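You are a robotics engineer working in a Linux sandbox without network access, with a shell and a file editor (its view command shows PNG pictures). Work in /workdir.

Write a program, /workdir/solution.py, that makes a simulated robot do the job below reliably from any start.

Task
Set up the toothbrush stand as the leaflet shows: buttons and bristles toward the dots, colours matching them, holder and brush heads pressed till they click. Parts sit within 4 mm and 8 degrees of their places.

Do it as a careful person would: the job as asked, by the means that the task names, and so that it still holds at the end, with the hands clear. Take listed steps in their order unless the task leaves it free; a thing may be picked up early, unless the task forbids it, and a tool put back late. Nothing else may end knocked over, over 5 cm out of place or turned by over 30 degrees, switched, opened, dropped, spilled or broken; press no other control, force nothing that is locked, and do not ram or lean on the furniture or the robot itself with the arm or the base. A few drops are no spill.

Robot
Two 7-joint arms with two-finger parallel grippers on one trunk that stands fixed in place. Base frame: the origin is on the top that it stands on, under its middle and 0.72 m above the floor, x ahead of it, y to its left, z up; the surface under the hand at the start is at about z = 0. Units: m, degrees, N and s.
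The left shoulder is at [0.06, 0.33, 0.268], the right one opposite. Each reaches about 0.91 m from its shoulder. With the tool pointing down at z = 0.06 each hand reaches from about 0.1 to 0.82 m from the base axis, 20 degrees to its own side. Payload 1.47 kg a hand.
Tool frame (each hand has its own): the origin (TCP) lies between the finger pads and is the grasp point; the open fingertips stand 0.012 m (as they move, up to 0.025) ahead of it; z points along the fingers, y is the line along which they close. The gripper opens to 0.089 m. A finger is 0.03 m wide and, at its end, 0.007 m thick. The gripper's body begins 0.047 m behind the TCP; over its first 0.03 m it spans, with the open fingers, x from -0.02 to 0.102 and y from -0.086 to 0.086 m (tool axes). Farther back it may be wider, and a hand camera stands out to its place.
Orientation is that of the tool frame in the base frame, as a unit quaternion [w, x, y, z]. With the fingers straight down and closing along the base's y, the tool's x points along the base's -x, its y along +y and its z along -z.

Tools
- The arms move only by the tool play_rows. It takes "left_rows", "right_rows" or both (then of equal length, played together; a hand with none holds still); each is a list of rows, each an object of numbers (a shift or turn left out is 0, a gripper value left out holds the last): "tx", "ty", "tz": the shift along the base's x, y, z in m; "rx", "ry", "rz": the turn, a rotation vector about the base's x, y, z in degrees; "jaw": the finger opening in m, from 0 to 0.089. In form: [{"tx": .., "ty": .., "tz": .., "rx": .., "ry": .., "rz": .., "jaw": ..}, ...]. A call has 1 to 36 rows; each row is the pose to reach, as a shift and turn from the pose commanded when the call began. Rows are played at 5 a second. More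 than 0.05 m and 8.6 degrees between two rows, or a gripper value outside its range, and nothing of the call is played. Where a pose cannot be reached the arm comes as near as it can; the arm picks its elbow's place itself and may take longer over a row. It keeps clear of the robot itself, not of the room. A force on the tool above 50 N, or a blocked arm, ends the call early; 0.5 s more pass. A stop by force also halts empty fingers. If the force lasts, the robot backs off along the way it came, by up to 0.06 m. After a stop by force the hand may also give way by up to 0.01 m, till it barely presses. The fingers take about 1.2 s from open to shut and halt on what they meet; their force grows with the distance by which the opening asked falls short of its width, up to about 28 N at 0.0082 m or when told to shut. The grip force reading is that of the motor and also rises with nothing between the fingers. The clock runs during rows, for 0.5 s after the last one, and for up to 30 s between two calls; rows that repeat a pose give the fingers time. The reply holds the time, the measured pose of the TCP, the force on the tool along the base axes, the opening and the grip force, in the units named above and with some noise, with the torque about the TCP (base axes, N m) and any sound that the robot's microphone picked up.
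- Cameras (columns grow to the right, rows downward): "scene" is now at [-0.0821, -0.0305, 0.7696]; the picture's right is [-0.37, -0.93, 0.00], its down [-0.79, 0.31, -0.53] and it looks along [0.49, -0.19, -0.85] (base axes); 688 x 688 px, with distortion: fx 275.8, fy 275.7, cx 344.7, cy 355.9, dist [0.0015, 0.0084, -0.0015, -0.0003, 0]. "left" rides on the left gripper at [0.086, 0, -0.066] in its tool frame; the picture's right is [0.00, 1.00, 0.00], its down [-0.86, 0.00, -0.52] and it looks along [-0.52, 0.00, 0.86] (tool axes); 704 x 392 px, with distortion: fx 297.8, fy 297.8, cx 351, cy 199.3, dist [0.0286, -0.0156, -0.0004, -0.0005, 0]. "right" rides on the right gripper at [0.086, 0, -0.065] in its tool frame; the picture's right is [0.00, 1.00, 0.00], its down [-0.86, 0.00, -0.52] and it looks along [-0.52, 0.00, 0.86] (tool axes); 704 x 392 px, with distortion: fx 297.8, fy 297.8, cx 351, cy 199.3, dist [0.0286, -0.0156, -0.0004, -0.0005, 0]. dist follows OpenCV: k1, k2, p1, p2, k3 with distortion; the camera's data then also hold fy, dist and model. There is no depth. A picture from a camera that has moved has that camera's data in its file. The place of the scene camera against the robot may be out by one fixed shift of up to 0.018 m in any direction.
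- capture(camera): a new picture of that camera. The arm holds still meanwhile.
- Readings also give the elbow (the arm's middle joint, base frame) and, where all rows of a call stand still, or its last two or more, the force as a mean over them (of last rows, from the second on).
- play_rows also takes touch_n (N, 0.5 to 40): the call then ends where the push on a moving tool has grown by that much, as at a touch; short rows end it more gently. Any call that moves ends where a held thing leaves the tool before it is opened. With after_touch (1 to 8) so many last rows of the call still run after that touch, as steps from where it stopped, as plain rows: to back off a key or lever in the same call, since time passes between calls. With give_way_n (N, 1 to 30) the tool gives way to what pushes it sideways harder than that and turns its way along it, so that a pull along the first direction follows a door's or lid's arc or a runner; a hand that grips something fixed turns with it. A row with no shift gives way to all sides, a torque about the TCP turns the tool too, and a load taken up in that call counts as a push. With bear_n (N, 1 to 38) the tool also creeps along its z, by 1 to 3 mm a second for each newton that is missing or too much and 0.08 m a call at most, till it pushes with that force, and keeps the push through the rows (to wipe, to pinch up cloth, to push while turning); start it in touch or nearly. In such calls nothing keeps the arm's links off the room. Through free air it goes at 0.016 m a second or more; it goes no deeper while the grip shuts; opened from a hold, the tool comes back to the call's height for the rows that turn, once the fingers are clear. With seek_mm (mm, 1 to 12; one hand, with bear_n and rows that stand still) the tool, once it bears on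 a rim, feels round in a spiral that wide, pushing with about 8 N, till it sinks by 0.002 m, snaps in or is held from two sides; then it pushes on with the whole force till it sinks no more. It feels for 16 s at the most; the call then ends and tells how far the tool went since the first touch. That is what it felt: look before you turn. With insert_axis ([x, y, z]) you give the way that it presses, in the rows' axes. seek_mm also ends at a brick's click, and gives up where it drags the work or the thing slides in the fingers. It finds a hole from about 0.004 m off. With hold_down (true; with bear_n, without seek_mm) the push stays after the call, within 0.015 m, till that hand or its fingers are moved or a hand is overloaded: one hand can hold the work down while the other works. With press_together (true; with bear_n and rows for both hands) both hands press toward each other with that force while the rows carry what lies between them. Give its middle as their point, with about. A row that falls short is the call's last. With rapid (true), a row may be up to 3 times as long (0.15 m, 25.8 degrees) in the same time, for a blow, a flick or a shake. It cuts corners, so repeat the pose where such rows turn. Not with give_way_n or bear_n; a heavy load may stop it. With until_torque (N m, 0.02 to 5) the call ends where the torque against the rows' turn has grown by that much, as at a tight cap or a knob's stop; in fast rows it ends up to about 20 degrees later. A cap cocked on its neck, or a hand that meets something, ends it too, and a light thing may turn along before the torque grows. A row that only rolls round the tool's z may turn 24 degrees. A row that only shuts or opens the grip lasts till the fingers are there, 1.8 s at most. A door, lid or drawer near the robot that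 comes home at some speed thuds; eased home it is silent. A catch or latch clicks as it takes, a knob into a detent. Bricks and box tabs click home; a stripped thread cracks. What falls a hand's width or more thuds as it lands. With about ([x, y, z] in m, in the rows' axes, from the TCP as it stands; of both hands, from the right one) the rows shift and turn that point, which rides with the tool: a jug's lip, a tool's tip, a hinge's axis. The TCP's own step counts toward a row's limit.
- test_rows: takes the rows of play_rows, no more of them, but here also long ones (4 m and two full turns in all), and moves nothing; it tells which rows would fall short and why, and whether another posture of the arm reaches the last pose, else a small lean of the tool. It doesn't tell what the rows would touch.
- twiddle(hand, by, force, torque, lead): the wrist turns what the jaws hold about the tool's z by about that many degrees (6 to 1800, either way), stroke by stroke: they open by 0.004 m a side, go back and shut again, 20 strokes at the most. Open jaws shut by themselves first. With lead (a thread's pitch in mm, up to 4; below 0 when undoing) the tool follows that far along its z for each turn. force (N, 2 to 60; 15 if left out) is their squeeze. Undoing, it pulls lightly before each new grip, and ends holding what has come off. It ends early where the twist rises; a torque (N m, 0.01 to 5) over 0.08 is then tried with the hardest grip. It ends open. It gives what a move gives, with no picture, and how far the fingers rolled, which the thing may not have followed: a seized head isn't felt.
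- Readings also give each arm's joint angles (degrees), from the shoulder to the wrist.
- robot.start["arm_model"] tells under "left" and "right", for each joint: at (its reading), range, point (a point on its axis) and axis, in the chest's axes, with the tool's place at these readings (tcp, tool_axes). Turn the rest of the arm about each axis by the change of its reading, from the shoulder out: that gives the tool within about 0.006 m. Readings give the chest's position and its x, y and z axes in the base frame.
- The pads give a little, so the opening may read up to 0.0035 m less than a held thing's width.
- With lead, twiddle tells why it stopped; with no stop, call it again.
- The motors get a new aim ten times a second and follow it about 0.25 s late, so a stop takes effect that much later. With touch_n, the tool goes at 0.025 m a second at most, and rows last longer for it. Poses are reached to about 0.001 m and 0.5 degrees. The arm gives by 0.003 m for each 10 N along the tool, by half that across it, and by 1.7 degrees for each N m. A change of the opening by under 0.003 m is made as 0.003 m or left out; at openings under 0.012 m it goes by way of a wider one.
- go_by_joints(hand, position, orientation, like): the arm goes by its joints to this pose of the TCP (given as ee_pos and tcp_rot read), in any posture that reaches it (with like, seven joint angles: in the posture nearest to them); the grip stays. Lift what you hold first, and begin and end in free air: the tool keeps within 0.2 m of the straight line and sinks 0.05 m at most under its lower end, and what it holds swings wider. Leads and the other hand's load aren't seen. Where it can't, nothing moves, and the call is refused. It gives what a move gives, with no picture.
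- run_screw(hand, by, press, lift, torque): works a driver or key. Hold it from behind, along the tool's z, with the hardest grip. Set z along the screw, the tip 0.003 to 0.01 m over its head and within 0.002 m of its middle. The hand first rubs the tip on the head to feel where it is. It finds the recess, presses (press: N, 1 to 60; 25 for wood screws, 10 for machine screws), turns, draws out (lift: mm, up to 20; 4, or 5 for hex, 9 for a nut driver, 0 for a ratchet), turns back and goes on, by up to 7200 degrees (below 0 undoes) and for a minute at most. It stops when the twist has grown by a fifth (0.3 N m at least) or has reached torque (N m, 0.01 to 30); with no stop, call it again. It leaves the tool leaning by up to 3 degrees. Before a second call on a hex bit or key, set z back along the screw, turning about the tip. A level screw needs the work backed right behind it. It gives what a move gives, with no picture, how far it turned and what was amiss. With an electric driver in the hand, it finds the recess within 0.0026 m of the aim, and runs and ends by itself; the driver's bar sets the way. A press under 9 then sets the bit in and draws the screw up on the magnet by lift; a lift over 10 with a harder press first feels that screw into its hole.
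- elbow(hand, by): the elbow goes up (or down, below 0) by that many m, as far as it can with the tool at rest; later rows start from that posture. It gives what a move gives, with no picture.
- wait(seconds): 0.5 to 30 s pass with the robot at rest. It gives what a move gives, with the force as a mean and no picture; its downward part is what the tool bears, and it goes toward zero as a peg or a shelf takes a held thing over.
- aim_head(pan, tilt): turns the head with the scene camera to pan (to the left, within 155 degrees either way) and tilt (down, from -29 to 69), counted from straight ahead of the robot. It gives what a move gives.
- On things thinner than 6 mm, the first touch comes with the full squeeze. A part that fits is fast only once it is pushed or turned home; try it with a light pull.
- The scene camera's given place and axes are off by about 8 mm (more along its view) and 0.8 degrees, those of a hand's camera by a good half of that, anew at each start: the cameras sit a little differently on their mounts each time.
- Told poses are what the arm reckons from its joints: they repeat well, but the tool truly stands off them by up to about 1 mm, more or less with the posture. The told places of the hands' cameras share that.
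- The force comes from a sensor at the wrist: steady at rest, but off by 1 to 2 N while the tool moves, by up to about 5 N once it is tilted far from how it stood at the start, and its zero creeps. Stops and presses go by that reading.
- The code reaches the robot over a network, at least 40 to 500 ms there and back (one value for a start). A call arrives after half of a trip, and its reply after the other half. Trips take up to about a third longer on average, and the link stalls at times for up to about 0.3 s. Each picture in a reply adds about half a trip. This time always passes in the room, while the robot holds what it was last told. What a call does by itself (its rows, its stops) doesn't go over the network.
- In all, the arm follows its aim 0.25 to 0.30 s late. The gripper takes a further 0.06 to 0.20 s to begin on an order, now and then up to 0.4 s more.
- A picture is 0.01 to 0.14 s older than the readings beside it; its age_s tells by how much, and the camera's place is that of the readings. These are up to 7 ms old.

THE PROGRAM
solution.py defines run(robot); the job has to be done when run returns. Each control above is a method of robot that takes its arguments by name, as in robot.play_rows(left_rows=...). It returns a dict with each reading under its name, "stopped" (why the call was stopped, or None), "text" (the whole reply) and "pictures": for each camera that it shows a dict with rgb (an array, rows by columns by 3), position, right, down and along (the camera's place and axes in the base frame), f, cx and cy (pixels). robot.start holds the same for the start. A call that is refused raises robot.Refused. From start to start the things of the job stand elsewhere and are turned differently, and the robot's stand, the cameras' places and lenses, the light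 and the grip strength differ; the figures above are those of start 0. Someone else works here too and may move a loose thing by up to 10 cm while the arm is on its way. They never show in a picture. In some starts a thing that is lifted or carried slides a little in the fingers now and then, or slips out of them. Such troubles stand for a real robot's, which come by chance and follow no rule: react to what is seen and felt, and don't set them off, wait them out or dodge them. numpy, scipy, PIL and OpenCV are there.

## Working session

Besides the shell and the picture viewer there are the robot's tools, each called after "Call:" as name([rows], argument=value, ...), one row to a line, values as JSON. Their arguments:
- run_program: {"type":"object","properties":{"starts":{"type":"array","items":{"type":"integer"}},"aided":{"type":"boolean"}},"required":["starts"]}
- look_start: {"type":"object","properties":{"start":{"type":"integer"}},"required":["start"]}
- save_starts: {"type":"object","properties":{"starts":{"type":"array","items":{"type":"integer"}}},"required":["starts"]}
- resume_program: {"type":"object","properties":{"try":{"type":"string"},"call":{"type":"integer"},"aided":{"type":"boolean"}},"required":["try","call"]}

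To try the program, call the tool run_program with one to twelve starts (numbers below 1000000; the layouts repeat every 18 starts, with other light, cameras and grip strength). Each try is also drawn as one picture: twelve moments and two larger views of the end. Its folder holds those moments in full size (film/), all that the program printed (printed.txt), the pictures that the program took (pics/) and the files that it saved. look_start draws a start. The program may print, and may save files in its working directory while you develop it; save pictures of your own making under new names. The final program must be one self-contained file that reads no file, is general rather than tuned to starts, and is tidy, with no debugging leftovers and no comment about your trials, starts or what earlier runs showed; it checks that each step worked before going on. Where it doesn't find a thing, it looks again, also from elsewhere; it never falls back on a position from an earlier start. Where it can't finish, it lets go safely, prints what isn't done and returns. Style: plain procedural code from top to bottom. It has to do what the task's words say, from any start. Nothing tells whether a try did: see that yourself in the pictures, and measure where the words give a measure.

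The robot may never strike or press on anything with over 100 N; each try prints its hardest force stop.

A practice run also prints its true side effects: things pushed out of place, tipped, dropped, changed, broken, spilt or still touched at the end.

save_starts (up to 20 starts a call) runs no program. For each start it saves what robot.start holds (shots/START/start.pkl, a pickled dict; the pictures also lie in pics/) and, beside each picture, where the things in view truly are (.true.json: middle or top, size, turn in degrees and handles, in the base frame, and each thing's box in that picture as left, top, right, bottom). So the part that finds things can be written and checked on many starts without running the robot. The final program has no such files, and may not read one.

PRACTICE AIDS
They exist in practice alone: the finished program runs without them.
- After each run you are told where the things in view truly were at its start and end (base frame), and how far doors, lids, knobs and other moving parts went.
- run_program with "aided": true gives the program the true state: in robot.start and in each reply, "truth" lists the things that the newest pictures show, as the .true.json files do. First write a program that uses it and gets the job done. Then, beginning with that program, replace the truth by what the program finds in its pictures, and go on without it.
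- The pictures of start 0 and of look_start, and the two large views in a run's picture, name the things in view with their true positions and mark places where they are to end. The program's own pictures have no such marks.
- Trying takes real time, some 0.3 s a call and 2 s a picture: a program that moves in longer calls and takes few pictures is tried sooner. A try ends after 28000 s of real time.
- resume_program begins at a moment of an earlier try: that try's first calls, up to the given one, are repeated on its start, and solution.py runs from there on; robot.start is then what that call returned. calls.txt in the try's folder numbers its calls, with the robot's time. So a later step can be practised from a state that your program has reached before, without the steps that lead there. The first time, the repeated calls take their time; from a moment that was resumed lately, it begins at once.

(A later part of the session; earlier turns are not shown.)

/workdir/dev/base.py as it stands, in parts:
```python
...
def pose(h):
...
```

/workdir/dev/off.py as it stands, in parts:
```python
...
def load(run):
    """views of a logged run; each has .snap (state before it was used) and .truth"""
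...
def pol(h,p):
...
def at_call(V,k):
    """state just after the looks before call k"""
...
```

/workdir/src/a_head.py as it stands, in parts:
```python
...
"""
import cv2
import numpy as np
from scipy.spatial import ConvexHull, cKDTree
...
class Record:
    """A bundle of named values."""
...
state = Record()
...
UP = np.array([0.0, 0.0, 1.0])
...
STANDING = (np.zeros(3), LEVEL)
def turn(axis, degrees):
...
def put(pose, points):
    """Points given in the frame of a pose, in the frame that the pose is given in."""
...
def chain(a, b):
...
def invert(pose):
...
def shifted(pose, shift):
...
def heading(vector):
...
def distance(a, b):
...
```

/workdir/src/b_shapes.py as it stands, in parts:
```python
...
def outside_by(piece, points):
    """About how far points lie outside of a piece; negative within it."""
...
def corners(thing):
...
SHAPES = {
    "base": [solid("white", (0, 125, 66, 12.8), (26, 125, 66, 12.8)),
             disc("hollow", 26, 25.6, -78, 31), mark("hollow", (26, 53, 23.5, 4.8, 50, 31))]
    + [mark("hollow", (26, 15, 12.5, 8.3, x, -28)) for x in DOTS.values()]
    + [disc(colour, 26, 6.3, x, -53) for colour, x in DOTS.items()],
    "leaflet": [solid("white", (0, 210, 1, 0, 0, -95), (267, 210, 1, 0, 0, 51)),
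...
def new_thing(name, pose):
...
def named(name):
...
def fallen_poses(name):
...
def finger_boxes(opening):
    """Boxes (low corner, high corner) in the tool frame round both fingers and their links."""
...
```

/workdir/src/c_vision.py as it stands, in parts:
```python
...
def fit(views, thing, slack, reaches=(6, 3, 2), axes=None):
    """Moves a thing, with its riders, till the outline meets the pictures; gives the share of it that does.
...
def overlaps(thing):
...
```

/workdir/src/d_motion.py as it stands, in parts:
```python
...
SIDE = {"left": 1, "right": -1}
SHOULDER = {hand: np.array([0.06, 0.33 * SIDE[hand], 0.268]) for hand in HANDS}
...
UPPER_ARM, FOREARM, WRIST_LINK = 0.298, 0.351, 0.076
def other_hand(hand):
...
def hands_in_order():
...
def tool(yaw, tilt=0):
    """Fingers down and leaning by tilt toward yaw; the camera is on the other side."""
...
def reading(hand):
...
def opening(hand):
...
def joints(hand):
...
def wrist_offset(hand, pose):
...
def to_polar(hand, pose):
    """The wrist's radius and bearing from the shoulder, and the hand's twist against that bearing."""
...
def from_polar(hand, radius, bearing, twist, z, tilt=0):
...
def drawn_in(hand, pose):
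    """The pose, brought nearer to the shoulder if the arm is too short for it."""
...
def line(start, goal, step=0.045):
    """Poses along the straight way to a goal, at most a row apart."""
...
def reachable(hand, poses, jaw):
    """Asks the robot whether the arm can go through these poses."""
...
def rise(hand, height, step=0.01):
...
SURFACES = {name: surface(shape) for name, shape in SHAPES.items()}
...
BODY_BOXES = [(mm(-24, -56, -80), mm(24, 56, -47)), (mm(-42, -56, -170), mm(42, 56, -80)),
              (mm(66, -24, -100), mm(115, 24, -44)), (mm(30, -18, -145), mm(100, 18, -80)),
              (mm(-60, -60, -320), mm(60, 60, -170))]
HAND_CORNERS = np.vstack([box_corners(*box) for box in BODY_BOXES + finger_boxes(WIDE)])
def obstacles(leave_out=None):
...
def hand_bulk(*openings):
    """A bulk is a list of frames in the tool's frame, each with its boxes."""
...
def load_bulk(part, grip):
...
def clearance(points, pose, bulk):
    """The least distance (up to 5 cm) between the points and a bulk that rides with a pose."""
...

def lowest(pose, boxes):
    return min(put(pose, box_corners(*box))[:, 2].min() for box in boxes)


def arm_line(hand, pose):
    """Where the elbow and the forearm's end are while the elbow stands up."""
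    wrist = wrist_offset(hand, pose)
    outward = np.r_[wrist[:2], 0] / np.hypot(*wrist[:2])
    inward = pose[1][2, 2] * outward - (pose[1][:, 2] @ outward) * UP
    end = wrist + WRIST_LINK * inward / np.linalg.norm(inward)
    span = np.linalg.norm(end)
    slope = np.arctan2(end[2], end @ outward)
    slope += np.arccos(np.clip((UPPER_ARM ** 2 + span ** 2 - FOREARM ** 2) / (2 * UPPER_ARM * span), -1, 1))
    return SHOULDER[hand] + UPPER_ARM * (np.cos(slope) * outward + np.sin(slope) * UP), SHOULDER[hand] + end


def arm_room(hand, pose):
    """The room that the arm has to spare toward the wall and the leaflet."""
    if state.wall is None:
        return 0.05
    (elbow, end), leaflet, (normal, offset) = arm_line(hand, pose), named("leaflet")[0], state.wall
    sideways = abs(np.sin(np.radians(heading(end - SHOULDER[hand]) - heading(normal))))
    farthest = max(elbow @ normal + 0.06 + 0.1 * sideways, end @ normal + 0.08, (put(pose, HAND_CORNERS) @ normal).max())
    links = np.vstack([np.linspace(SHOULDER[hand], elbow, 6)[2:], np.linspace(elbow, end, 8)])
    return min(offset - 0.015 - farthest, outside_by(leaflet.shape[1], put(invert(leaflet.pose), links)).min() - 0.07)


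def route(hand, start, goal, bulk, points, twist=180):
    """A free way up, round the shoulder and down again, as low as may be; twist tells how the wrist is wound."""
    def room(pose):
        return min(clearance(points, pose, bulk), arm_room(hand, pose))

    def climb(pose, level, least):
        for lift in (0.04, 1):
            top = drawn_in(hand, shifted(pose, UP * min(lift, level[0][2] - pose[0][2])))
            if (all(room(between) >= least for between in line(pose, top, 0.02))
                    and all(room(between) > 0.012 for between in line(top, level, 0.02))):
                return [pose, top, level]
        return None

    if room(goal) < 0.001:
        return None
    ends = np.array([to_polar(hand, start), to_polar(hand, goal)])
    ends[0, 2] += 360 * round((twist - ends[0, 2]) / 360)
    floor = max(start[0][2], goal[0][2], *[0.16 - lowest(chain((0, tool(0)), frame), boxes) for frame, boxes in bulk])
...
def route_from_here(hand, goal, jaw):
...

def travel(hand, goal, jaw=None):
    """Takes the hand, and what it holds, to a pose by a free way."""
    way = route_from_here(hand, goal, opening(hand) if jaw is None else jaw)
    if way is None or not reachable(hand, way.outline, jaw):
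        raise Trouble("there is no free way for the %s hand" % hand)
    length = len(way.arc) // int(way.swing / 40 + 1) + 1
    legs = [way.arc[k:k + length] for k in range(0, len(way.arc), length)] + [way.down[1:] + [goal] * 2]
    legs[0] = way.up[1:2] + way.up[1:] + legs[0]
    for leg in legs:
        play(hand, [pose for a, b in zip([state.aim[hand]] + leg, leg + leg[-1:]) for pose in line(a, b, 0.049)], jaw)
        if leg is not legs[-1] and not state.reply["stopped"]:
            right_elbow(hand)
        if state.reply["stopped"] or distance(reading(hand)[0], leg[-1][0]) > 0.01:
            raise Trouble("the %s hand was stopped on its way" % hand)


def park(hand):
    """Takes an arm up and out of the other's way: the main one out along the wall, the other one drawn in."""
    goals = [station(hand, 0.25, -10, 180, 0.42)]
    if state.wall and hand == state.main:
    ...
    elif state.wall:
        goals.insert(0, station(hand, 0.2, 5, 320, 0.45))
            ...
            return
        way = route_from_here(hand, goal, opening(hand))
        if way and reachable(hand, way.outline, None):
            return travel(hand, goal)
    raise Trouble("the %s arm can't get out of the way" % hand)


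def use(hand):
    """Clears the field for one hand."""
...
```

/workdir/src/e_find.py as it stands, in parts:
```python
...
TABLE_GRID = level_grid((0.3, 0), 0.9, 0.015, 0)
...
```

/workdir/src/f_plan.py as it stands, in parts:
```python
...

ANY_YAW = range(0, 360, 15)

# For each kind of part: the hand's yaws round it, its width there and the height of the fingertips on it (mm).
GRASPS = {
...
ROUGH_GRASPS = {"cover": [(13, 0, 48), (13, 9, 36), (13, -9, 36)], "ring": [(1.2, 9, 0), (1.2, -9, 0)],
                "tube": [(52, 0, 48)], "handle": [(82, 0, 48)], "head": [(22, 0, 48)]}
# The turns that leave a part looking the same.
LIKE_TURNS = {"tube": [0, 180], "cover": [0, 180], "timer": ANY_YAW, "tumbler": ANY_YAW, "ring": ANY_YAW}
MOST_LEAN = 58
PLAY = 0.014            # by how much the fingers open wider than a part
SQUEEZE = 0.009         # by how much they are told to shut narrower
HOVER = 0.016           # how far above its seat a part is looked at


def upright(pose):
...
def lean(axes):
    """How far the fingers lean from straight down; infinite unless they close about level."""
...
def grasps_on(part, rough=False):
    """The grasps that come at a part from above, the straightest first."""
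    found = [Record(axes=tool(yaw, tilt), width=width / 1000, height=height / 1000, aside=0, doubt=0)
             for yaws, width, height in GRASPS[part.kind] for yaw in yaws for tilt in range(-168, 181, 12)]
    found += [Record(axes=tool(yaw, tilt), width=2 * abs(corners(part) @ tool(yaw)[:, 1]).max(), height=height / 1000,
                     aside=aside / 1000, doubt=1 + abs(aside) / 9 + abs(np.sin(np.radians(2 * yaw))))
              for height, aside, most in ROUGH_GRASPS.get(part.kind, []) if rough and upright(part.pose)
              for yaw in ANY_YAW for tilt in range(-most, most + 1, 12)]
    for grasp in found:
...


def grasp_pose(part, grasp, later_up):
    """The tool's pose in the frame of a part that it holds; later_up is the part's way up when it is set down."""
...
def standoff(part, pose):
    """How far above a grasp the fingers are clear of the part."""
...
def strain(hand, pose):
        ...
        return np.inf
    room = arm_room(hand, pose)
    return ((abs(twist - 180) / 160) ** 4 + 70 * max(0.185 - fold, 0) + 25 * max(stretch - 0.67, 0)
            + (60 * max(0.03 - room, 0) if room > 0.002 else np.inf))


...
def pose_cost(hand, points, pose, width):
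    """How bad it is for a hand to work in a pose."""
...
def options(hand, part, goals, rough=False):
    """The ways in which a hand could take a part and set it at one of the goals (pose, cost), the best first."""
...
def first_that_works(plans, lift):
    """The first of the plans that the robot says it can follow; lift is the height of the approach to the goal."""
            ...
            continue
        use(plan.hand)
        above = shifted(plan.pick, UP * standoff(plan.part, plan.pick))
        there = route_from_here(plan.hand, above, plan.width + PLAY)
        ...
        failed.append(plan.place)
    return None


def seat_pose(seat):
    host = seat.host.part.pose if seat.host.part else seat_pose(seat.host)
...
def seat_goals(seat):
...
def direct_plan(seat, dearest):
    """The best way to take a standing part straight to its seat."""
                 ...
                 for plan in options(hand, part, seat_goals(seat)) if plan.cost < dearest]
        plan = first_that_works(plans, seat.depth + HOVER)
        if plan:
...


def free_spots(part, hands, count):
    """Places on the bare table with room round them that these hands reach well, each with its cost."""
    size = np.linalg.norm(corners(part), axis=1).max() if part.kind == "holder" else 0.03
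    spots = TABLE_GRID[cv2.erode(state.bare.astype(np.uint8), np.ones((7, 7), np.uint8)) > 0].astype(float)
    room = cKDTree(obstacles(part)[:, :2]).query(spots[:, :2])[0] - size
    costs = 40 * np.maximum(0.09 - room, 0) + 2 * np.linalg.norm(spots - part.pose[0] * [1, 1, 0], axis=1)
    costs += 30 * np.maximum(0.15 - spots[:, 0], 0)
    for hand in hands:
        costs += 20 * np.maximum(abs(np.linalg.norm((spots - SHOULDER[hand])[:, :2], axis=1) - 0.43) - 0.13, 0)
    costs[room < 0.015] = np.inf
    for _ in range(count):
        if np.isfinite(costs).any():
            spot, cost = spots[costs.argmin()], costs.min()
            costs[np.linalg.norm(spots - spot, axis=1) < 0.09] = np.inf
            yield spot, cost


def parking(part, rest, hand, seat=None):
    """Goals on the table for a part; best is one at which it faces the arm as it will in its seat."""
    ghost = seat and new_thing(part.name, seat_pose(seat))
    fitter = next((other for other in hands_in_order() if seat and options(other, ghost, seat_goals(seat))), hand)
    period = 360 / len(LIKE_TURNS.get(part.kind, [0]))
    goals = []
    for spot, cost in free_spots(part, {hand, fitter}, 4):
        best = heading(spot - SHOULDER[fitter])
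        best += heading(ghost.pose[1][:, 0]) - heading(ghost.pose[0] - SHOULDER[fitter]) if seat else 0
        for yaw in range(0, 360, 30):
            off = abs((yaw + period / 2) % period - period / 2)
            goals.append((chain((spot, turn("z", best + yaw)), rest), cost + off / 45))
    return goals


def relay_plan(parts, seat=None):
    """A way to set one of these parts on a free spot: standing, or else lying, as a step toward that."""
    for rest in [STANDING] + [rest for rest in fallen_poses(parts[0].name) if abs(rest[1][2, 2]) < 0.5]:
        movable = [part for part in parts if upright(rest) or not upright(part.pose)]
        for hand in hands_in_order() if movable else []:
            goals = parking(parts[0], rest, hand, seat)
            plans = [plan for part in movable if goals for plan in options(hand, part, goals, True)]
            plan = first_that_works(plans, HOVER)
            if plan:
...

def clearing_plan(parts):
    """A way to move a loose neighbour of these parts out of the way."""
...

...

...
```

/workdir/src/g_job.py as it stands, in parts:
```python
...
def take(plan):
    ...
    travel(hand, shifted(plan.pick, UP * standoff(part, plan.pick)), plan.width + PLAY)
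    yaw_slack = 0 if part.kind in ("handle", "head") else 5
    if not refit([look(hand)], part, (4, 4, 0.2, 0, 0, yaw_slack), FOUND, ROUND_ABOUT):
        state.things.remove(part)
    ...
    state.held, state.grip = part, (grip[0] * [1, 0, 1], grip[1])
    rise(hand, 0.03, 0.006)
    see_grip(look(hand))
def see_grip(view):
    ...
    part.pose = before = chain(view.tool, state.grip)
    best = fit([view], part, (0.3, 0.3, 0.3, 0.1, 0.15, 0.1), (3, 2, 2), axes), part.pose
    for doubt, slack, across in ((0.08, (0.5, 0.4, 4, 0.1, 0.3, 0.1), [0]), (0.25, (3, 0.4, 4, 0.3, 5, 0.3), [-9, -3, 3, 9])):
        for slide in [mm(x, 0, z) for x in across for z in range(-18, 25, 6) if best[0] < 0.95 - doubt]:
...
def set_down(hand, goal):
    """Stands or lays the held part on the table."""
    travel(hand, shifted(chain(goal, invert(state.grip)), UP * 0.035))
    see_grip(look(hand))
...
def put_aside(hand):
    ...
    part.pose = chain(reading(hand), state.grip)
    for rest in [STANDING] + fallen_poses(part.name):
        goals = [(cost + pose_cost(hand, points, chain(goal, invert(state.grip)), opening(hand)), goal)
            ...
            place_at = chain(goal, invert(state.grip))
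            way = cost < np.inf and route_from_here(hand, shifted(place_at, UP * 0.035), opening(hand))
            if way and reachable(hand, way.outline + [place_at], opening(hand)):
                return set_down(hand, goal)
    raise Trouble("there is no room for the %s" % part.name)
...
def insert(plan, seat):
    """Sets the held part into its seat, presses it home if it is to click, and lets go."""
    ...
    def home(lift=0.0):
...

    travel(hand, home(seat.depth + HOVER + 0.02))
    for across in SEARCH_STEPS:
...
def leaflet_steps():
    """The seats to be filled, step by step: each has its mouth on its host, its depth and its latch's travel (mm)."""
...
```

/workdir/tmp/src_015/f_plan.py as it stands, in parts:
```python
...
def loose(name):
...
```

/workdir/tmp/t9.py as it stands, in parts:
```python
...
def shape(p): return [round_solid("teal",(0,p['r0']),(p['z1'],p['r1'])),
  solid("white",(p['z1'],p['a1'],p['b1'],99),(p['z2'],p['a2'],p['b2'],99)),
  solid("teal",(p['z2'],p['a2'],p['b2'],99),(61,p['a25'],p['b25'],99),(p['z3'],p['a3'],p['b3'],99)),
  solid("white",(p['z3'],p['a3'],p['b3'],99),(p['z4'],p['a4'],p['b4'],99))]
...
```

```bash
cd /workdir && rm -rf tmp/src_017 && cp -r src tmp/src_017 && python - <<'E'
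def sub(p,a,b,n=1):
    s=open(p).read(); assert s.count(a)>=1,(p,a); open(p,'w').write(s.replace(a,b) if n==0 else s.replace(a,b,n))
def between(p,a,b,new):
    s=open(p).read(); i=s.index(a); j=s.index(b,i); open(p,'w').write(s[:i]+new+s[j:])
sub('src/a_head.py','import cv2\n','from itertools import islice\n\nimport cv2\n')
p='src/d_motion.py'
between(p,'def lowest','def arm_line','''def lowest(pose, boxes):
    return pose[0][2] + (np.array(boxes) * pose[1][2]).min(1).sum(1).min()


def height_of(pose, bulk):
    return min(lowest(chain(pose, frame), boxes) for frame, boxes in bulk)


''')
between(p,'def arm_line','def travel','''def arm_line(hand, pose):
    """Points along the upper arm and the forearm while the elbow stands up; the elbow is the fourth."""
    wrist = wrist_offset(hand, pose)
    outward = np.r_[wrist[:2], 0] / np.hypot(*wrist[:2])
    inward = pose[1][2, 2] * outward - (pose[1][:, 2] @ outward) * UP
    end = wrist + WRIST_LINK * inward / np.linalg.norm(inward)
    span = np.linalg.norm(end)
    slope = np.arctan2(end[2], end @ outward)
    slope += np.arccos(np.clip((UPPER_ARM ** 2 + span ** 2 - FOREARM ** 2) / (2 * UPPER_ARM * span), -1, 1))
    elbow = UPPER_ARM * (np.cos(slope) * outward + np.sin(slope) * UP)
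    return SHOULDER[hand] + np.vstack([np.linspace(0.4 * elbow, elbow, 4), np.linspace(elbow, end, 8)[1:]])


def arm_room(hand, pose):
    """The room that the arm has to spare toward the wall and the leaflet."""
    if state.wall is None:
        return 0.05
    arm, leaflet, (normal, offset) = arm_line(hand, pose), named("leaflet")[0], state.wall
    sideways = abs(np.sin(np.radians(heading(arm[-1] - SHOULDER[hand]) - heading(normal))))
    farthest = max(arm[3] @ normal + 0.06 + 0.1 * sideways, arm[-1] @ normal + 0.08, (put(pose, HAND_CORNERS) @ normal).max())
    return min(offset - 0.015 - farthest, outside_by(leaflet.shape[1], put(invert(leaflet.pose), arm)).min() - 0.07)


def routes(hand, start, goal, bulk, leave_out, twist=180):
    """Free ways up, round the shoulder and down again, the lowest first; twist tells how the wrist is wound."""
    points = np.vstack([obstacles(leave_out), put(reading(other_hand(hand)), SURFACES["hand"])])

    def room(pose):
        return min(clearance(points, pose, bulk), arm_room(hand, pose), height_of(pose, bulk))

    def climb(pose, level, least):
        for lift in (0.04, 1):
            top = drawn_in(hand, shifted(pose, UP * min(lift, level[0][2] - pose[0][2])))
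            if (all(room(between) >= least for between in line(pose, top, 0.02))
                    and all(room(between) > 0.012 for between in line(top, level, 0.02))):
                return [pose, top, level]
        return None

    ends, heights = np.array([to_polar(hand, start), to_polar(hand, goal)]), np.array([start[0][2], goal[0][2]])
    ends[0, 2] += 360 * round((twist - ends[0, 2]) / 360)
    floor = max(heights.min(), (0.05 if leave_out else 0.16) - height_of((np.zeros(3), tool(0)), bulk))
    for z in np.arange(floor, max(floor, 0.45) + 0.03, 0.04) if room(goal) >= 0.001 else []:
        for near, far in ((0.28, 0.7), (0.28, 0.3), (0.2, 0.2)):
            a, b = np.c_[np.clip(ends, (near, -170, 15), (far, 170, 345)), np.maximum(heights, z)]
            length = np.linalg.norm([b[0] - a[0], np.radians(b[1] - a[1]) * max(a[0], b[0]), b[3] - a[3]])
            count = int(max(length / 0.045, abs(sum(b[1:3] - a[1:3])) / 8.2)) + 2
            arc = [drawn_in(hand, from_polar(hand, *key)) for key in np.linspace(a, b, count)]
            up = all(room(pose) > 0.025 for pose in arc) and climb(start, arc[0], min(room(start), 0))
            down = up and climb(goal, arc[-1], 0.001)
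            if down:
                yield Record(up=up, arc=arc[1:], down=down[::-1], swing=abs(b[1] - a[1]),
                             outline=up[1:] + arc[1:-1:count // 9 + 1] + down[::-1])
                break


def free_way(hand, goal, jaw, further=()):
    """A route from where the hand is that the robot says it can follow, and on through further poses."""
    bulk = hand_bulk(opening(hand), jaw or opening(hand)) + (load_bulk(state.held, state.grip) if state.held else [])
    ways = routes(hand, state.aim[hand], goal, bulk, state.held, 180 + SIDE[hand] * joints(hand)[6])
    return next((way for way in islice(ways, 3) if reachable(hand, [*way.outline, *further], jaw)), None)


''')
sub(p,'''    way = route_from_here(hand, goal, opening(hand) if jaw is None else jaw)
    if way is None or not reachable(hand, way.outline, jaw):
''','''    way = free_way(hand, goal, jaw)
    if way is None:
''')
sub(p,'''        way = route_from_here(hand, goal, opening(hand))
        if way and reachable(hand, way.outline, None):
''','''        if free_way(hand, goal, None):
''')
p='src/f_plan.py'
sub(p,'''    room = arm_room(hand, pose)
    return ((abs(twist - 180) / 160) ** 4 + 70 * max(0.185 - fold, 0) + 25 * max(stretch - 0.67, 0)
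            + (60 * max(0.03 - room, 0) if room > 0.002 else np.inf))''','''    room, by_post = arm_room(hand, pose), outside_by(SHAPES["post"][-1], arm_line(hand, pose)).min() < 0.05
    return ((abs(twist - 180) / 160) ** 4 + 70 * max(0.185 - fold, 0) + 25 * max(stretch - 0.67, 0) + 7 * by_post
            + (60 * max(0.03 - room, 0) if room > 0.002 else np.inf))''')
between(p,'        use(plan.hand)\n','    return None\n\n\ndef seat_pose','''        hand, jaw, above = plan.hand, plan.width + PLAY, shifted(plan.pick, UP * standoff(plan.part, plan.pick))
        use(hand)
        there = free_way(hand, above, jaw, line(above, plan.pick, 0.008))
        if not there:
            failed.append(plan.pick)
            continue
        bulk = hand_bulk(plan.width) + load_bulk(plan.part, invert(plan.grasp))
        onward = routes(hand, shifted(plan.pick, UP * LIFT), shifted(plan.place, UP * lift), bulk, plan.part)
        if any(reachable(hand, there.outline + way.outline + [plan.place], jaw) for way in islice(onward, 2)):
            return plan
        failed.append(plan.place)
''')
sub(p,'''HOVER = 0.016           # how far above its seat a part is looked at
''','''LIFT = 0.03             # how far a part is lifted off the table, or off its seat, before it is carried
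HOVER = 0.016           # how far above its seat a part is looked at
''')
sub(p,'first_that_works(plans, seat.depth + HOVER)','first_that_works(plans, seat.depth + LIFT + 0.006)')
between(p,'def free_spots','def clearing_plan','''def free_spots(part, hands, count):
    """Places on the bare table with room round them that these hands reach well, each with its cost."""
    size = np.linalg.norm(corners(part), axis=1).max() if part.kind == "holder" else 0.03
    spots = TABLE_GRID[cv2.erode(state.bare.astype(np.uint8), np.ones((7, 7), np.uint8)) > 0].astype(float)
    points, way = obstacles(part), np.linalg.norm(spots - part.pose[0] * [1, 1, 0], axis=1)
    room, headroom = (cKDTree(points[points[:, 2] > z, :2]).query(spots[:, :2])[0] for z in (-1, 0.22))
    costs = 40 * np.maximum(0.09 + size - room, 0) + 15 * np.maximum(0.25 - headroom, 0) + 2 * way + 3 * (way < 0.05)
    costs += 30 * np.maximum(0.15 - spots[:, 0], 0)
    for hand in hands:
        costs += 20 * np.maximum(abs(np.linalg.norm((spots - SHOULDER[hand])[:, :2], axis=1) - 0.43) - 0.1, 0)
    costs[room < size + 0.015] = np.inf
    for _ in range(count):
        if np.isfinite(costs).any():
            spot, cost = spots[costs.argmin()], costs.min()
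            costs[np.linalg.norm(spots - spot, axis=1) < 0.09] = np.inf
            yield spot, cost


def standing_goals(part, hand, seat):
    """Goals on the table for a part; best is one at which it faces the arm as it will in its seat."""
    ghost = seat and new_thing(part.name, seat_pose(seat))
    fitter = next((other for other in hands_in_order() if seat and options(other, ghost, seat_goals(seat))), hand)
    period = 360 / len(LIKE_TURNS.get(part.kind, [0]))
    goals = []
    for spot, cost in free_spots(part, {hand, fitter}, 4):
        best = heading(spot - SHOULDER[fitter])
        best += heading(ghost.pose[1][:, 0]) - heading(ghost.pose[0] - SHOULDER[fitter]) if seat else 0
        for yaw in range(0, 360, 30):
            goals.append(((spot, turn("z", best + yaw)), cost + abs((yaw + period / 2) % period - period / 2) / 45))
    return goals


def lying_goals(part, hand, rest):
    """Goals on the table at which a part lies so that the main hand can stand it up; best with its top toward the arm."""
    ghost, points, goals = new_thing(part.name, rest), obstacles(part), []
    grasps = [(grasp_pose(ghost, grasp, UP), grasp.width) for grasp in grasps_on(ghost) if lean(grasp.axes) < MOST_LEAN]
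    for spot, cost in free_spots(part, {hand, state.main}, 5):
        for yaw in range(-180, 180, 30):
            goal = chain((spot, turn("z", heading(SHOULDER[state.main] - spot) + yaw)), rest)
            later = min((pose_cost(state.main, points, chain(goal, pose), width) for pose, width in grasps), default=np.inf)
            goals.append((goal, cost + min(later, 12) + abs(yaw) / 45))
    return goals


def parking(part, rest, hand, seat=None):
    return standing_goals(part, hand, seat) if upright(rest) else lying_goals(part, hand, rest)


def stable_poses(name):
    return [STANDING] + [rest for rest in fallen_poses(name) if abs(rest[1][2, 2]) < 0.5]


def relay_plan(parts, seat=None):
    """A way to set one of these parts on a free spot: standing, or else lying, as a step toward that."""
    for hand in hands_in_order():
        for rest in stable_poses(parts[0].name):
            movable = [part for part in parts if upright(rest) or not upright(part.pose)]
            goals = movable and parking(movable[0], rest, hand, seat)
            plan = first_that_works([plan for part in movable if goals for plan in options(hand, part, goals, True)], LIFT)
            if plan:
                return plan
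    return None


''')
p='src/g_job.py'
sub(p,'''    yaw_slack = 0 if part.kind in ("handle", "head") else 5
''','''    yaw_slack = 0 if upright(part.pose) and LIKE_TURNS.get(part.kind) is ANY_YAW else 10
''')
sub(p,'rise(hand, 0.03, 0.006)','rise(hand, LIFT, 0.006)')
sub(p,'''    best = fit([view], part, (0.3, 0.3, 0.3, 0.1, 0.15, 0.1), (3, 2, 2), axes), part.pose
''','''    best = max(fit([view], part, (0.3, 0.3, 0.3, 0.1, 0.15, 0.1), (3, 2, 2), axes), 0.33), part.pose
''')
sub(p,'travel(hand, shifted(chain(goal, invert(state.grip)), UP * 0.035))','travel(hand, shifted(chain(goal, invert(state.grip)), UP * LIFT))')
sub(p,'''    for rest in [STANDING] + fallen_poses(part.name):''','''    for rest in stable_poses(part.name):''')
sub(p,'''            way = cost < np.inf and route_from_here(hand, shifted(place_at, UP * 0.035), opening(hand))
            if way and reachable(hand, way.outline + [place_at], opening(hand)):
''','''            if cost < np.inf and free_way(hand, shifted(place_at, UP * LIFT), None, [place_at]):
''')
sub(p,'travel(hand, home(seat.depth + HOVER + 0.02))','travel(hand, home(seat.depth + LIFT + 0.006))')
E
grep -n "route_from_here\|route(" src/*.py dev/*.py
cat > tmp/t27.py <<'E'
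"""offline: drop parts at random and let the planner bring them to their seats"""
import sys,time; sys.path.insert(0,'dev')
from off import *
rng=np.random.default_rng(int(sys.argv[1]))
for run in sys.argv[2:]:
    V=load(run); at_call(V,V[15].id-1); S=sum(leaflet_steps(),[]); snap={id(t):t.pose for t in state.things}
    for seat in S:
        parts=loose(seat.name); part=parts[0]
        if seat.name!='holder' and rng.random()<.3:
            rests=fallen_poses(seat.name); rest=rests[rng.integers(len(rests))]; p0=part.pose[0]; b=named('base')[0].pose[0]
            for _ in range(99):
                c=(p0+(b-p0)*rng.random()*.6+rng.normal(0,.05,3))*[1,1,0]; part.pose=chain((c,turn('z',rng.random()*360)),rest)
                if cKDTree(obstacles(part)).query(put(part.pose,SURFACES[part.name]))[0].min()>.003 and not overlaps(part): break
            t=time.time(); out=[]; ok=False
            for move in range(5):
                if direct_plan(Record(**{**seat.__dict__}),7 if move==0 else np.inf) if upright(part.pose) else None: ok=True; break
                r=relay_plan([part],seat) or clearing_plan([part])
                if not r: break
                out.append(f"{r.hand[0]}{'' if r.part is part else ' '+r.part.name} {r.cost:.0f} {pol(r.hand,r.pick)[[0,1,3,4]]}>{pol(r.hand,r.place)[[0,1,3,4]]}{'S' if upright(r.goal) else 'L'}"); r.part.pose=r.goal
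            print(run[4:],'OK ' if ok else 'BAD',seat.name,(c[:2]*1000).round(),f'up{rest[1][2,2]:.0f}',' | '.join(out).replace('  ',' ').replace('[ ','['),f'{time.time()-t:.0f}s',flush=True)
        part.pose=seat_pose(seat); seat.part=part; part.host=seat.host.part
E
(python tmp/t27.py 1 017_start{0,3,5} > tmp/o1.txt 2>&1 & python tmp/t27.py 2 017_start{7,8,10} > tmp/o2.txt 2>&1; wait; cat tmp/o1.txt tmp/o2.txt)
```

```text
dev/mot.py:54:def route(h,p,R,z=0.33):
dev/mot.py:59:def travel(h,p,R,z=0.33,jaw=None): return play(h,route(h,p,R,z),jaw)
start0 BAD tumbler [ 478. -353.] up-1 r handle 1 [37  8 130  0]>[50 -27 180  0]S 11s
start0 OK  handle [ 498. -343.] up0 r 5 [43  1 85 -42]>[44 -44 153 48]S 2s
start0 OK  handle [ 386. -425.] up0 r 3 [32 -17 191  6]>[44 -25 180  6]L | r 5 [44 -25 180 -42]>[47 -24 275 48]S 4s
start0 BAD purple ring [ 355. -116.] up0 r 4 [36 36 132  6]>[46 -25 180  6]L | r 3 [46 -25 180 -6]>[51 -28 180 -6]L | r 3 [51 -28 180 -6]>[48 -32 180 -6]L | r 3 [48 -32 180 -6]>[45 -37 180 -6]L | r 3 [45 -37 180 -6]>[51 -37 180 -6]L 16s
start0 BAD head [ 170. -143.] up-0 r 4 [22 61 237  4]>[47 -25 180  4]L | r 3 [47 -25 180  4]>[51 -30 180  4]L | r 3 [51 -30 180  4]>[52 -35 180  4]L | r 3 [52 -35 180  4]>[52 -32 180  4]L | r 3 [52 -32 180  4]>[53 -37 180  4]L 17s
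start0 BAD blue cover [285. 133.] up0 r 6 [52 64 283  6]>[47 -25 329  6]L | r 3 [46 -25 151  6]>[49 -31 180  6]L | r 3 [49 -31 180 -6]>[49 -26 180 -6]L | r 3 [49 -26 180 -6]>[53 -31 180 -6]L | r 3 [53 -31 180 -6]>[51 -27 180 -6]L 22s
start0 BAD red cover [ 422. -190.] up-1 r purple cover 1 [45 17 104  0]>[46 -25 180  0]S 10s
start0 BAD yellow cover [119. -54.] up-1  4s
start3 BAD tube [  79. -153.] up-0 r handle 5 [16 50 215 36]>[52 64 180 36]S 4s
start3 BAD tumbler [ 312. -135.] up-1 r yellow ring 0 [35 25 164  0]>[48 49 150  0]S | r handle 4 [23 47 180 12]>[52 26 95 12]S 17s
start3 OK  handle [ 151. -104.] up0 r 5 [23 66 206  6]>[29 56 239  6]L | r 7 [29 56 279 -42]>[31 61 191 48]S 9s
start3 OK  handle [ 449. -127.] up0 r 6 [42 27 186 -42]>[34 67 201 48]S 1s
start3 BAD head [ 389. -491.] up-0 r 9 [37 -27 300 -28]>[53 19 336 -28]L | r 3 [53 19 151  4]>[53 23 180  4]L | r 3 [53 23 180  4]>[51 26 180  4]L | r 3 [51 26 180  4]>[48 49 180  4]L | r 3 [48 49 180  4]>[50 55 180  4]L 16s
start3 BAD head [ 391. -473.] up-0 r 4 [36 -24 100  4]>[53 20 180  4]L | r 3 [53 20 180  4]>[53 23 180  4]L | r 3 [53 23 180  4]>[51 26 180  4]L | r 3 [51 26 180  4]>[48 49 180  4]L | r 3 [48 49 180  4]>[50 55 180  4]L 18s
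start5 BAD tube [ 636. -376.] up-0 r handle 1 [49 -6 125  0]>[48 -32 180  0]S 2s
start5 OK  tumbler [ 592. -432.] up0 r 5 [56 -10 199  2]>[50 -47 32  2]L | r 5 [50 -48 228 -50]>[51 -45 220 36]S 6s
start5 OK  handle [ 481. -420.] up0 r 6 [41 -15 262 -54]>[52 -22 196 36]S 1s
start5 BAD purple ring [ 287. -348.] up0 r 10 [23 -4 21 6]>[41 -33 32  6]L | r 3 [41 -33 209  6]>[46 -33 180  6]L | r 3 [47 -33 180 -6]>[52 -33 180 -6]L | r 3 [52 -33 180 -6]>[49 -38 180 -6]L | r 3 [49 -38 180 -6]>[45 -34 180 -6]L 13s
start5 BAD head [348. -88.] up-0 r 4 [38 41 247  3]>[42 -33 180  3]L | r 3 [42 -33 180  3]>[48 -28 180  3]L | r 3 [48 -28 180  3]>[51 -34 180  3]L | r 3 [51 -34 180  3]>[53 -39 180  3]L | r 3 [53 -39 180  3]>[54 -35 180  3]L 20s
start5 BAD red cover [ 195. -225.] up0 r 7 [17 38 36 -30]>[41 -33 180 -30]L | r 3 [42 -33 180 -6]>[47 -31 180 -6]L | r 3 [47 -31 180 -6]>[52 -26 180 -6]L | r 3 [52 -26 180 -6]>[48 -28 180 -6]L | r 3 [48 -28 180 -6]>[52 -33 180 -6]L 15s
start7 OK  timer [292. -99.] up0 l 8 [51 -63 335 -54]>[50 48 263 36]S 2s
start7 BAD tube [118. 205.] up-0 l handle 2 [20 -57 122  0]>[50 46 180  0]S 4s
start7 BAD yellow ring [250. 316.] up0 l 8 [19 -3 304 -6]>[51 43 331 -6]L | l 3 [51 43 151  6]>[52 37 180  6]L | l 3 [53 37 180 -6]>[51 43 180 -6]L | l 3 [51 43 180 -6]>[53 37 180 -6]L | l 3 [53 37 180 -6]>[51 43 180 -6]L 14s
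start7 BAD head [575. 298.] up-0 l 6 [52 -3 267 -32]>[54 33 180 -32]L | l 3 [54 33 180  4]>[53 39 180  4]L | l 3 [53 39 180  4]>[53 44 180  4]L | l 3 [53 44 180  4]>[53 39 180  4]L | l 3 [53 39 180  4]>[53 44 180  4]L 18s
start7 BAD red cover [449. 583.] up0 l 3 [46 33 287  6]>[46 41 180  6]L | l 3 [46 41 180 -6]>[52 38 180 -6]L | l 3 [52 38 180 -6]>[52 44 180 -6]L | l 3 [52 44 180 -6]>[50 39 180 -6]L | l 3 [50 39 180 -6]>[52 33 180 -6]L 19s
start8 OK  handle [ 585. -509.] up0 r 7 [57 -17 42 -42]>[42 -43 264 48]S 2s
start8 BAD blue cover [ 143. -252.] up0 r purple cover 2 [19 50 164 12]>[32 -47 180 12]S 13s
start8 BAD yellow cover [ 18. -85.] up0  4s
start10 BAD timer [167. 346.] up0 l purple cover 4 [16 -24 201 12]>[34 44 262 12]S 12s
start10 BAD tube [225.  48.] up-0 l handle 1 [30 -44 165  0]>[47 40 270  0]S | l handle 1 [43 -61 177  0]>[44 -74 270  0]S 4s
start10 OK  handle [222. -67.] up0 l 4 [42 -66 135  6]>[50 -68 180  6]L | l 6 [50 -68 180 -42]>[43 -74 124 48]S 11s
start10 BAD yellow ring [573. 343.] up0 l head 2 [48  8 117  0]>[47 40 270  0]S | l 4 [51  1 220  6]>[44 -72 180  6]L | l 4 [44 -72 180 -6]>[51 -69 180 -6]L | l 3 [51 -69 180 -6]>[43 -72 180 -6]L | l 4 [43 -72 180 -6]>[51 -69 180 -6]L 25s
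```

```bash
cd /workdir && python - <<'E'
exec(open('/workdir/dev/ed.py').read()) if False else None
open('/workdir/dev/ed.py','w').write('''def sub(p,a,b,n=1):
    p='/workdir/src/'+p; s=open(p).read(); assert s.count(a)>=1,(p,a); open(p,'w').write(s.replace(a,b) if n==0 else s.replace(a,b,n))
def between(p,a,b,new):
    p='/workdir/src/'+p; s=open(p).read(); i=s.index(a); j=s.index(b,i) if b else len(s); open(p,'w').write(s[:i]+new+s[j:])
''')
exec(open('/workdir/dev/ed.py').read())
p='f_plan.py'
sub(p,'MOST_LEAN = 58','MOST_LEAN = 66')
sub(p,'ANY_YAW = range(0, 360, 15)\n','ANY_YAW = range(0, 360, 15)\nTILTS = [*range(-168, 181, 12), -150, -30, 30, 150]\n')
sub(p,'for tilt in range(-168, 181, 12)]','for tilt in TILTS]')
sub(p,'''ROUGH_GRASPS.get(part.kind, []) if rough and upright(part.pose)
              for yaw in ANY_YAW for tilt in range(-most, most + 1, 12)]''','''ROUGH_GRASPS.get(part.kind, []) if rough
              for yaw in ANY_YAW for tilt in TILTS if abs(tilt) <= most]''')
sub(p,'"tube": [(52, 0, 48)]','"tube": [(52, 0, 132)]')
E
cat > tmp/t28.py <<'E'
import sys,time; sys.path.insert(0,'dev')
from off import *
V=load('017_start7'); at_call(V,V[15].id-1); state.things=state.things[:5]; h='left'; P=obstacles()
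spot=from_polar(h,.48,45,180,0)[0]
for name in ('tube','timer','tumbler','handle','head','red ring','red cover'):
    for rest in fallen_poses(name):
        part=new_thing(name,chain((spot,turn('z',225)),rest)); out=[]
        for g in grasps_on(part,True):
            for to in stable_poses(name):
                if distance(to[1][2],rest[1][2])<.5 or lean(to[1]@g.axes)>=MOST_LEAN or (abs(rest[1][2,2])<.5 and not upright(to)): continue
                pose=grasp_pose(part,g,to[1][2]); a=chain(part.pose,pose); b=chain(to,pose)
                if abs(g.axes[0,1]*g.axes[1,1])>.01: continue
                out.append(f"w{g.width*1000:.0f}{'r' if g.doubt else ''} {pol(h,a)[4]}>{pol(h,b)[4]} body{lowest(a,BODY_BOXES)*1000:.0f},{lowest(b,BODY_BOXES)*1000:.0f} tip{lowest(a,finger_boxes(g.width))*1000:.0f},{lowest(b,finger_boxes(g.width))*1000:.0f} self{clearance(SURFACES[name],pose,hand_bulk(g.width+.004))*1000:.0f}") if min(lowest(a,BODY_BOXES),lowest(b,BODY_BOXES))>0 else 0
        print(name,rest[1][2].round(1),' | '.join(dict.fromkeys(out))[:420])
E
python tmp/t28.py
```

```text
tube [-0.   1.  -0.1] w41r -48>48 body42,5 tip1,34 self6 | w41r -60>36 body28,34 tip1,38 self6
timer [-1.  0.  0.] w23 30>-60 body11,60 tip1,31 self2 | w23 -42>48 body49,6 tip1,34 self2 | w23 -54>36 body36,34 tip1,37 self2 | w23 -60>30 body30,49 tip1,39 self2 | w23 -66>24 body19,64 tip1,42 self2
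tumbler [-1.   0.   0.1] w57 27>-60 body29,59 tip14,33 self2 | w57 -38>48 body62,5 tip14,35 self2 | w57 38>-48 body3,75 tip14,35 self2 | w57 -50>36 body51,33 tip14,39 self1 | w57 -56>30 body45,48 tip14,41 self1 | w57 -62>24 body38,62 tip14,43 self1
tumbler [-0.  0. -1.] w57 30>-64 body18,24 tip11,3 self2 | w57 36>-58 body5,33 tip11,4 self2 | w57 -60>33 body38,10 tip11,10 self2
handle [-1.  0.  0.] w24 -30>60 body59,9 tip1,61 self2 | w24 30>-60 body11,90 tip1,61 self2 | w24 -42>48 body49,36 tip1,64 self2 | w24r -42>48 body49,36 tip1,64 self2 | w24 -54>36 body36,64 tip1,67 self2 | w24 -60>30 body30,79 tip1,69 self2 | w24r -54>36 body36,64 tip1,67 self2 | w24 -66>24 body19,94 tip1,72 self2 | w24r -60>30 body30,79 tip1,69 self2 | w24r -66>24 body19,94 tip1,72 self2
handle [-0.  1.  0.] w29 30>-60 body11,90 tip1,61 self2 | w29 -30>60 body59,9 tip1,61 self2 | w29 -42>48 body49,36 tip1,64 self2 | w29r -42>48 body49,36 tip1,64 self2 | w29 -54>36 body36,64 tip1,67 self2 | w29 -60>30 body30,79 tip1,69 self2 | w29r -54>36 body36,64 tip1,67 self2 | w29 -66>24 body19,94 tip1,72 self2 | w29r -60>30 body29,79 tip1,69 self2
handle [1. 0. 0.] w24 30>-60 body11,90 tip1,61 self2 | w24 -30>60 body59,9 tip1,61 self2 | w24 -42>48 body49,36 tip1,64 self2 | w24r -42>48 body49,36 tip1,64 self2 | w24 -54>36 body36,64 tip1,67 self2 | w24 -60>30 body30,79 tip1,69 self2 | w24r -54>36 body36,64 tip1,67 self2 | w24 -66>24 body19,94 tip1,72 self2 | w24r -60>30 body30,79 tip1,69 self2 | w24r -66>24 body19,94 tip1,72 self2
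handle [ 0. -1.  0.] w29 -30>60 body59,9 tip1,61 self2 | w29 30>-60 body11,90 tip1,61 self2 | w29 -42>48 body49,36 tip1,64 self2 | w29r -42>48 body49,36 tip1,64 self2 | w29 -54>36 body36,64 tip1,67 self2 | w29 -60>30 body30,79 tip1,69 self2 | w29r -54>36 body36,64 tip1,67 self2 | w29 -66>24 body19,94 tip1,72 self2 | w29r -60>30 body29,79 tip1,69 self2 | w29r -66>24 body19,94 tip1,72 self2
head [-1.  0. -0.] w11 32>-60 body7,30 tip1,1 self1 | w11 -56>36 body34,4 tip1,7 self2 | w11 -62>30 body27,19 tip1,9 self2 | w22r -56>36 body34,4 tip1,7 self7 | w22r -62>30 body27,19 tip1,9 self4
head [ 1.  0. -0.] w11 32>-60 body7,30 tip1,1 self1 | w11 -56>36 body34,4 tip1,7 self2 | w11 -62>30 body27,19 tip1,9 self2 | w22r -56>36 body34,4 tip1,7 self7 | w22r -62>30 body27,19 tip1,9 self5
head [ 0.  -1.  -0.1] w11 33>-60 body5,30 tip1,1 self1 | w11 -57>36 body33,4 tip1,7 self2 | w11 -63>30 body25,19 tip1,9 self2 | w15r -57>36 body33,4 tip1,7 self4 | w15r -63>30 body25,19 tip1,9 self4
red ring [-1.  0.  0.] w18 30>-60 body11,9 tip1,-20 self2 | w18 -66>24 body19,13 tip1,-9 self2
red cover [-1.  0.  0.] w20 30>-60 body11,29 tip1,0 self2 | w20 -60>30 body30,11 tip1,1 self2 | w20 -66>24 body19,24 tip1,1 self2 | w20r -60>30 body30,11 tip1,1 self2 | w20r -54>36 body36,7 tip1,10 self2 | w20r -66>24 body19,25 tip1,3 self2 | w20r -60>30 body30,20 tip1,10 self2 | w20r -66>24 body19,33 tip1,11 self2 | w20r -66>24 body19,26 tip1,3 self2
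red cover [-0.  1.  0.] w16 30>-60 body11,29 tip1,0 self2 | w16 -60>30 body30,11 tip1,1 self2 | w16 -66>24 body19,24 tip1,1 self2 | w16r -60>30 body30,11 tip1,1 self2 | w16r -54>36 body36,7 tip1,10 self2 | w16r -60>30 body30,20 tip1,10 self2
red cover [-0.  0. -1.] w20 30>-60 body18,25 tip8,-4 self2 | w16 30>-60 body18,27 tip8,-2 self2 | w20 36>-54 body5,33 tip8,-3 self2 | w16 36>-54 body5,35 tip8,-1 self2 | w20 -60>30 body36,11 tip8,1 self2 | w16 -60>30 body36,11 tip8,1 self2
```

```bash
cd /workdir; wc -l src/*.py dev/*.py; ls runs | tail -20
```

```text
    80 src/a_head.py
   138 src/b_shapes.py
   371 src/c_vision.py
   297 src/d_motion.py
   211 src/e_find.py
   265 src/f_plan.py
   313 src/g_job.py
    73 dev/ba.py
    39 dev/base.py
     5 dev/cal8.py
    34 dev/col.py
    32 dev/data.py
     4 dev/ed.py
    16 dev/fk.py
    21 dev/geo.py
    12 dev/ins.py
     9 dev/mont.py
    73 dev/mot.py
    11 dev/moved.py
   142 dev/off.py
    13 dev/show.py
    14 dev/side.py
    74 dev/wrap.py
  2247 total
013_start1
013_start14
014_start1
014_start13
014_start14
014_start9
015_start0
015_start2
015_start3
015_start4
015_start5
015_start6
015_start7
016_start19
017_start0
017_start10
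017_start3
017_start5
017_start7
017_start8
```

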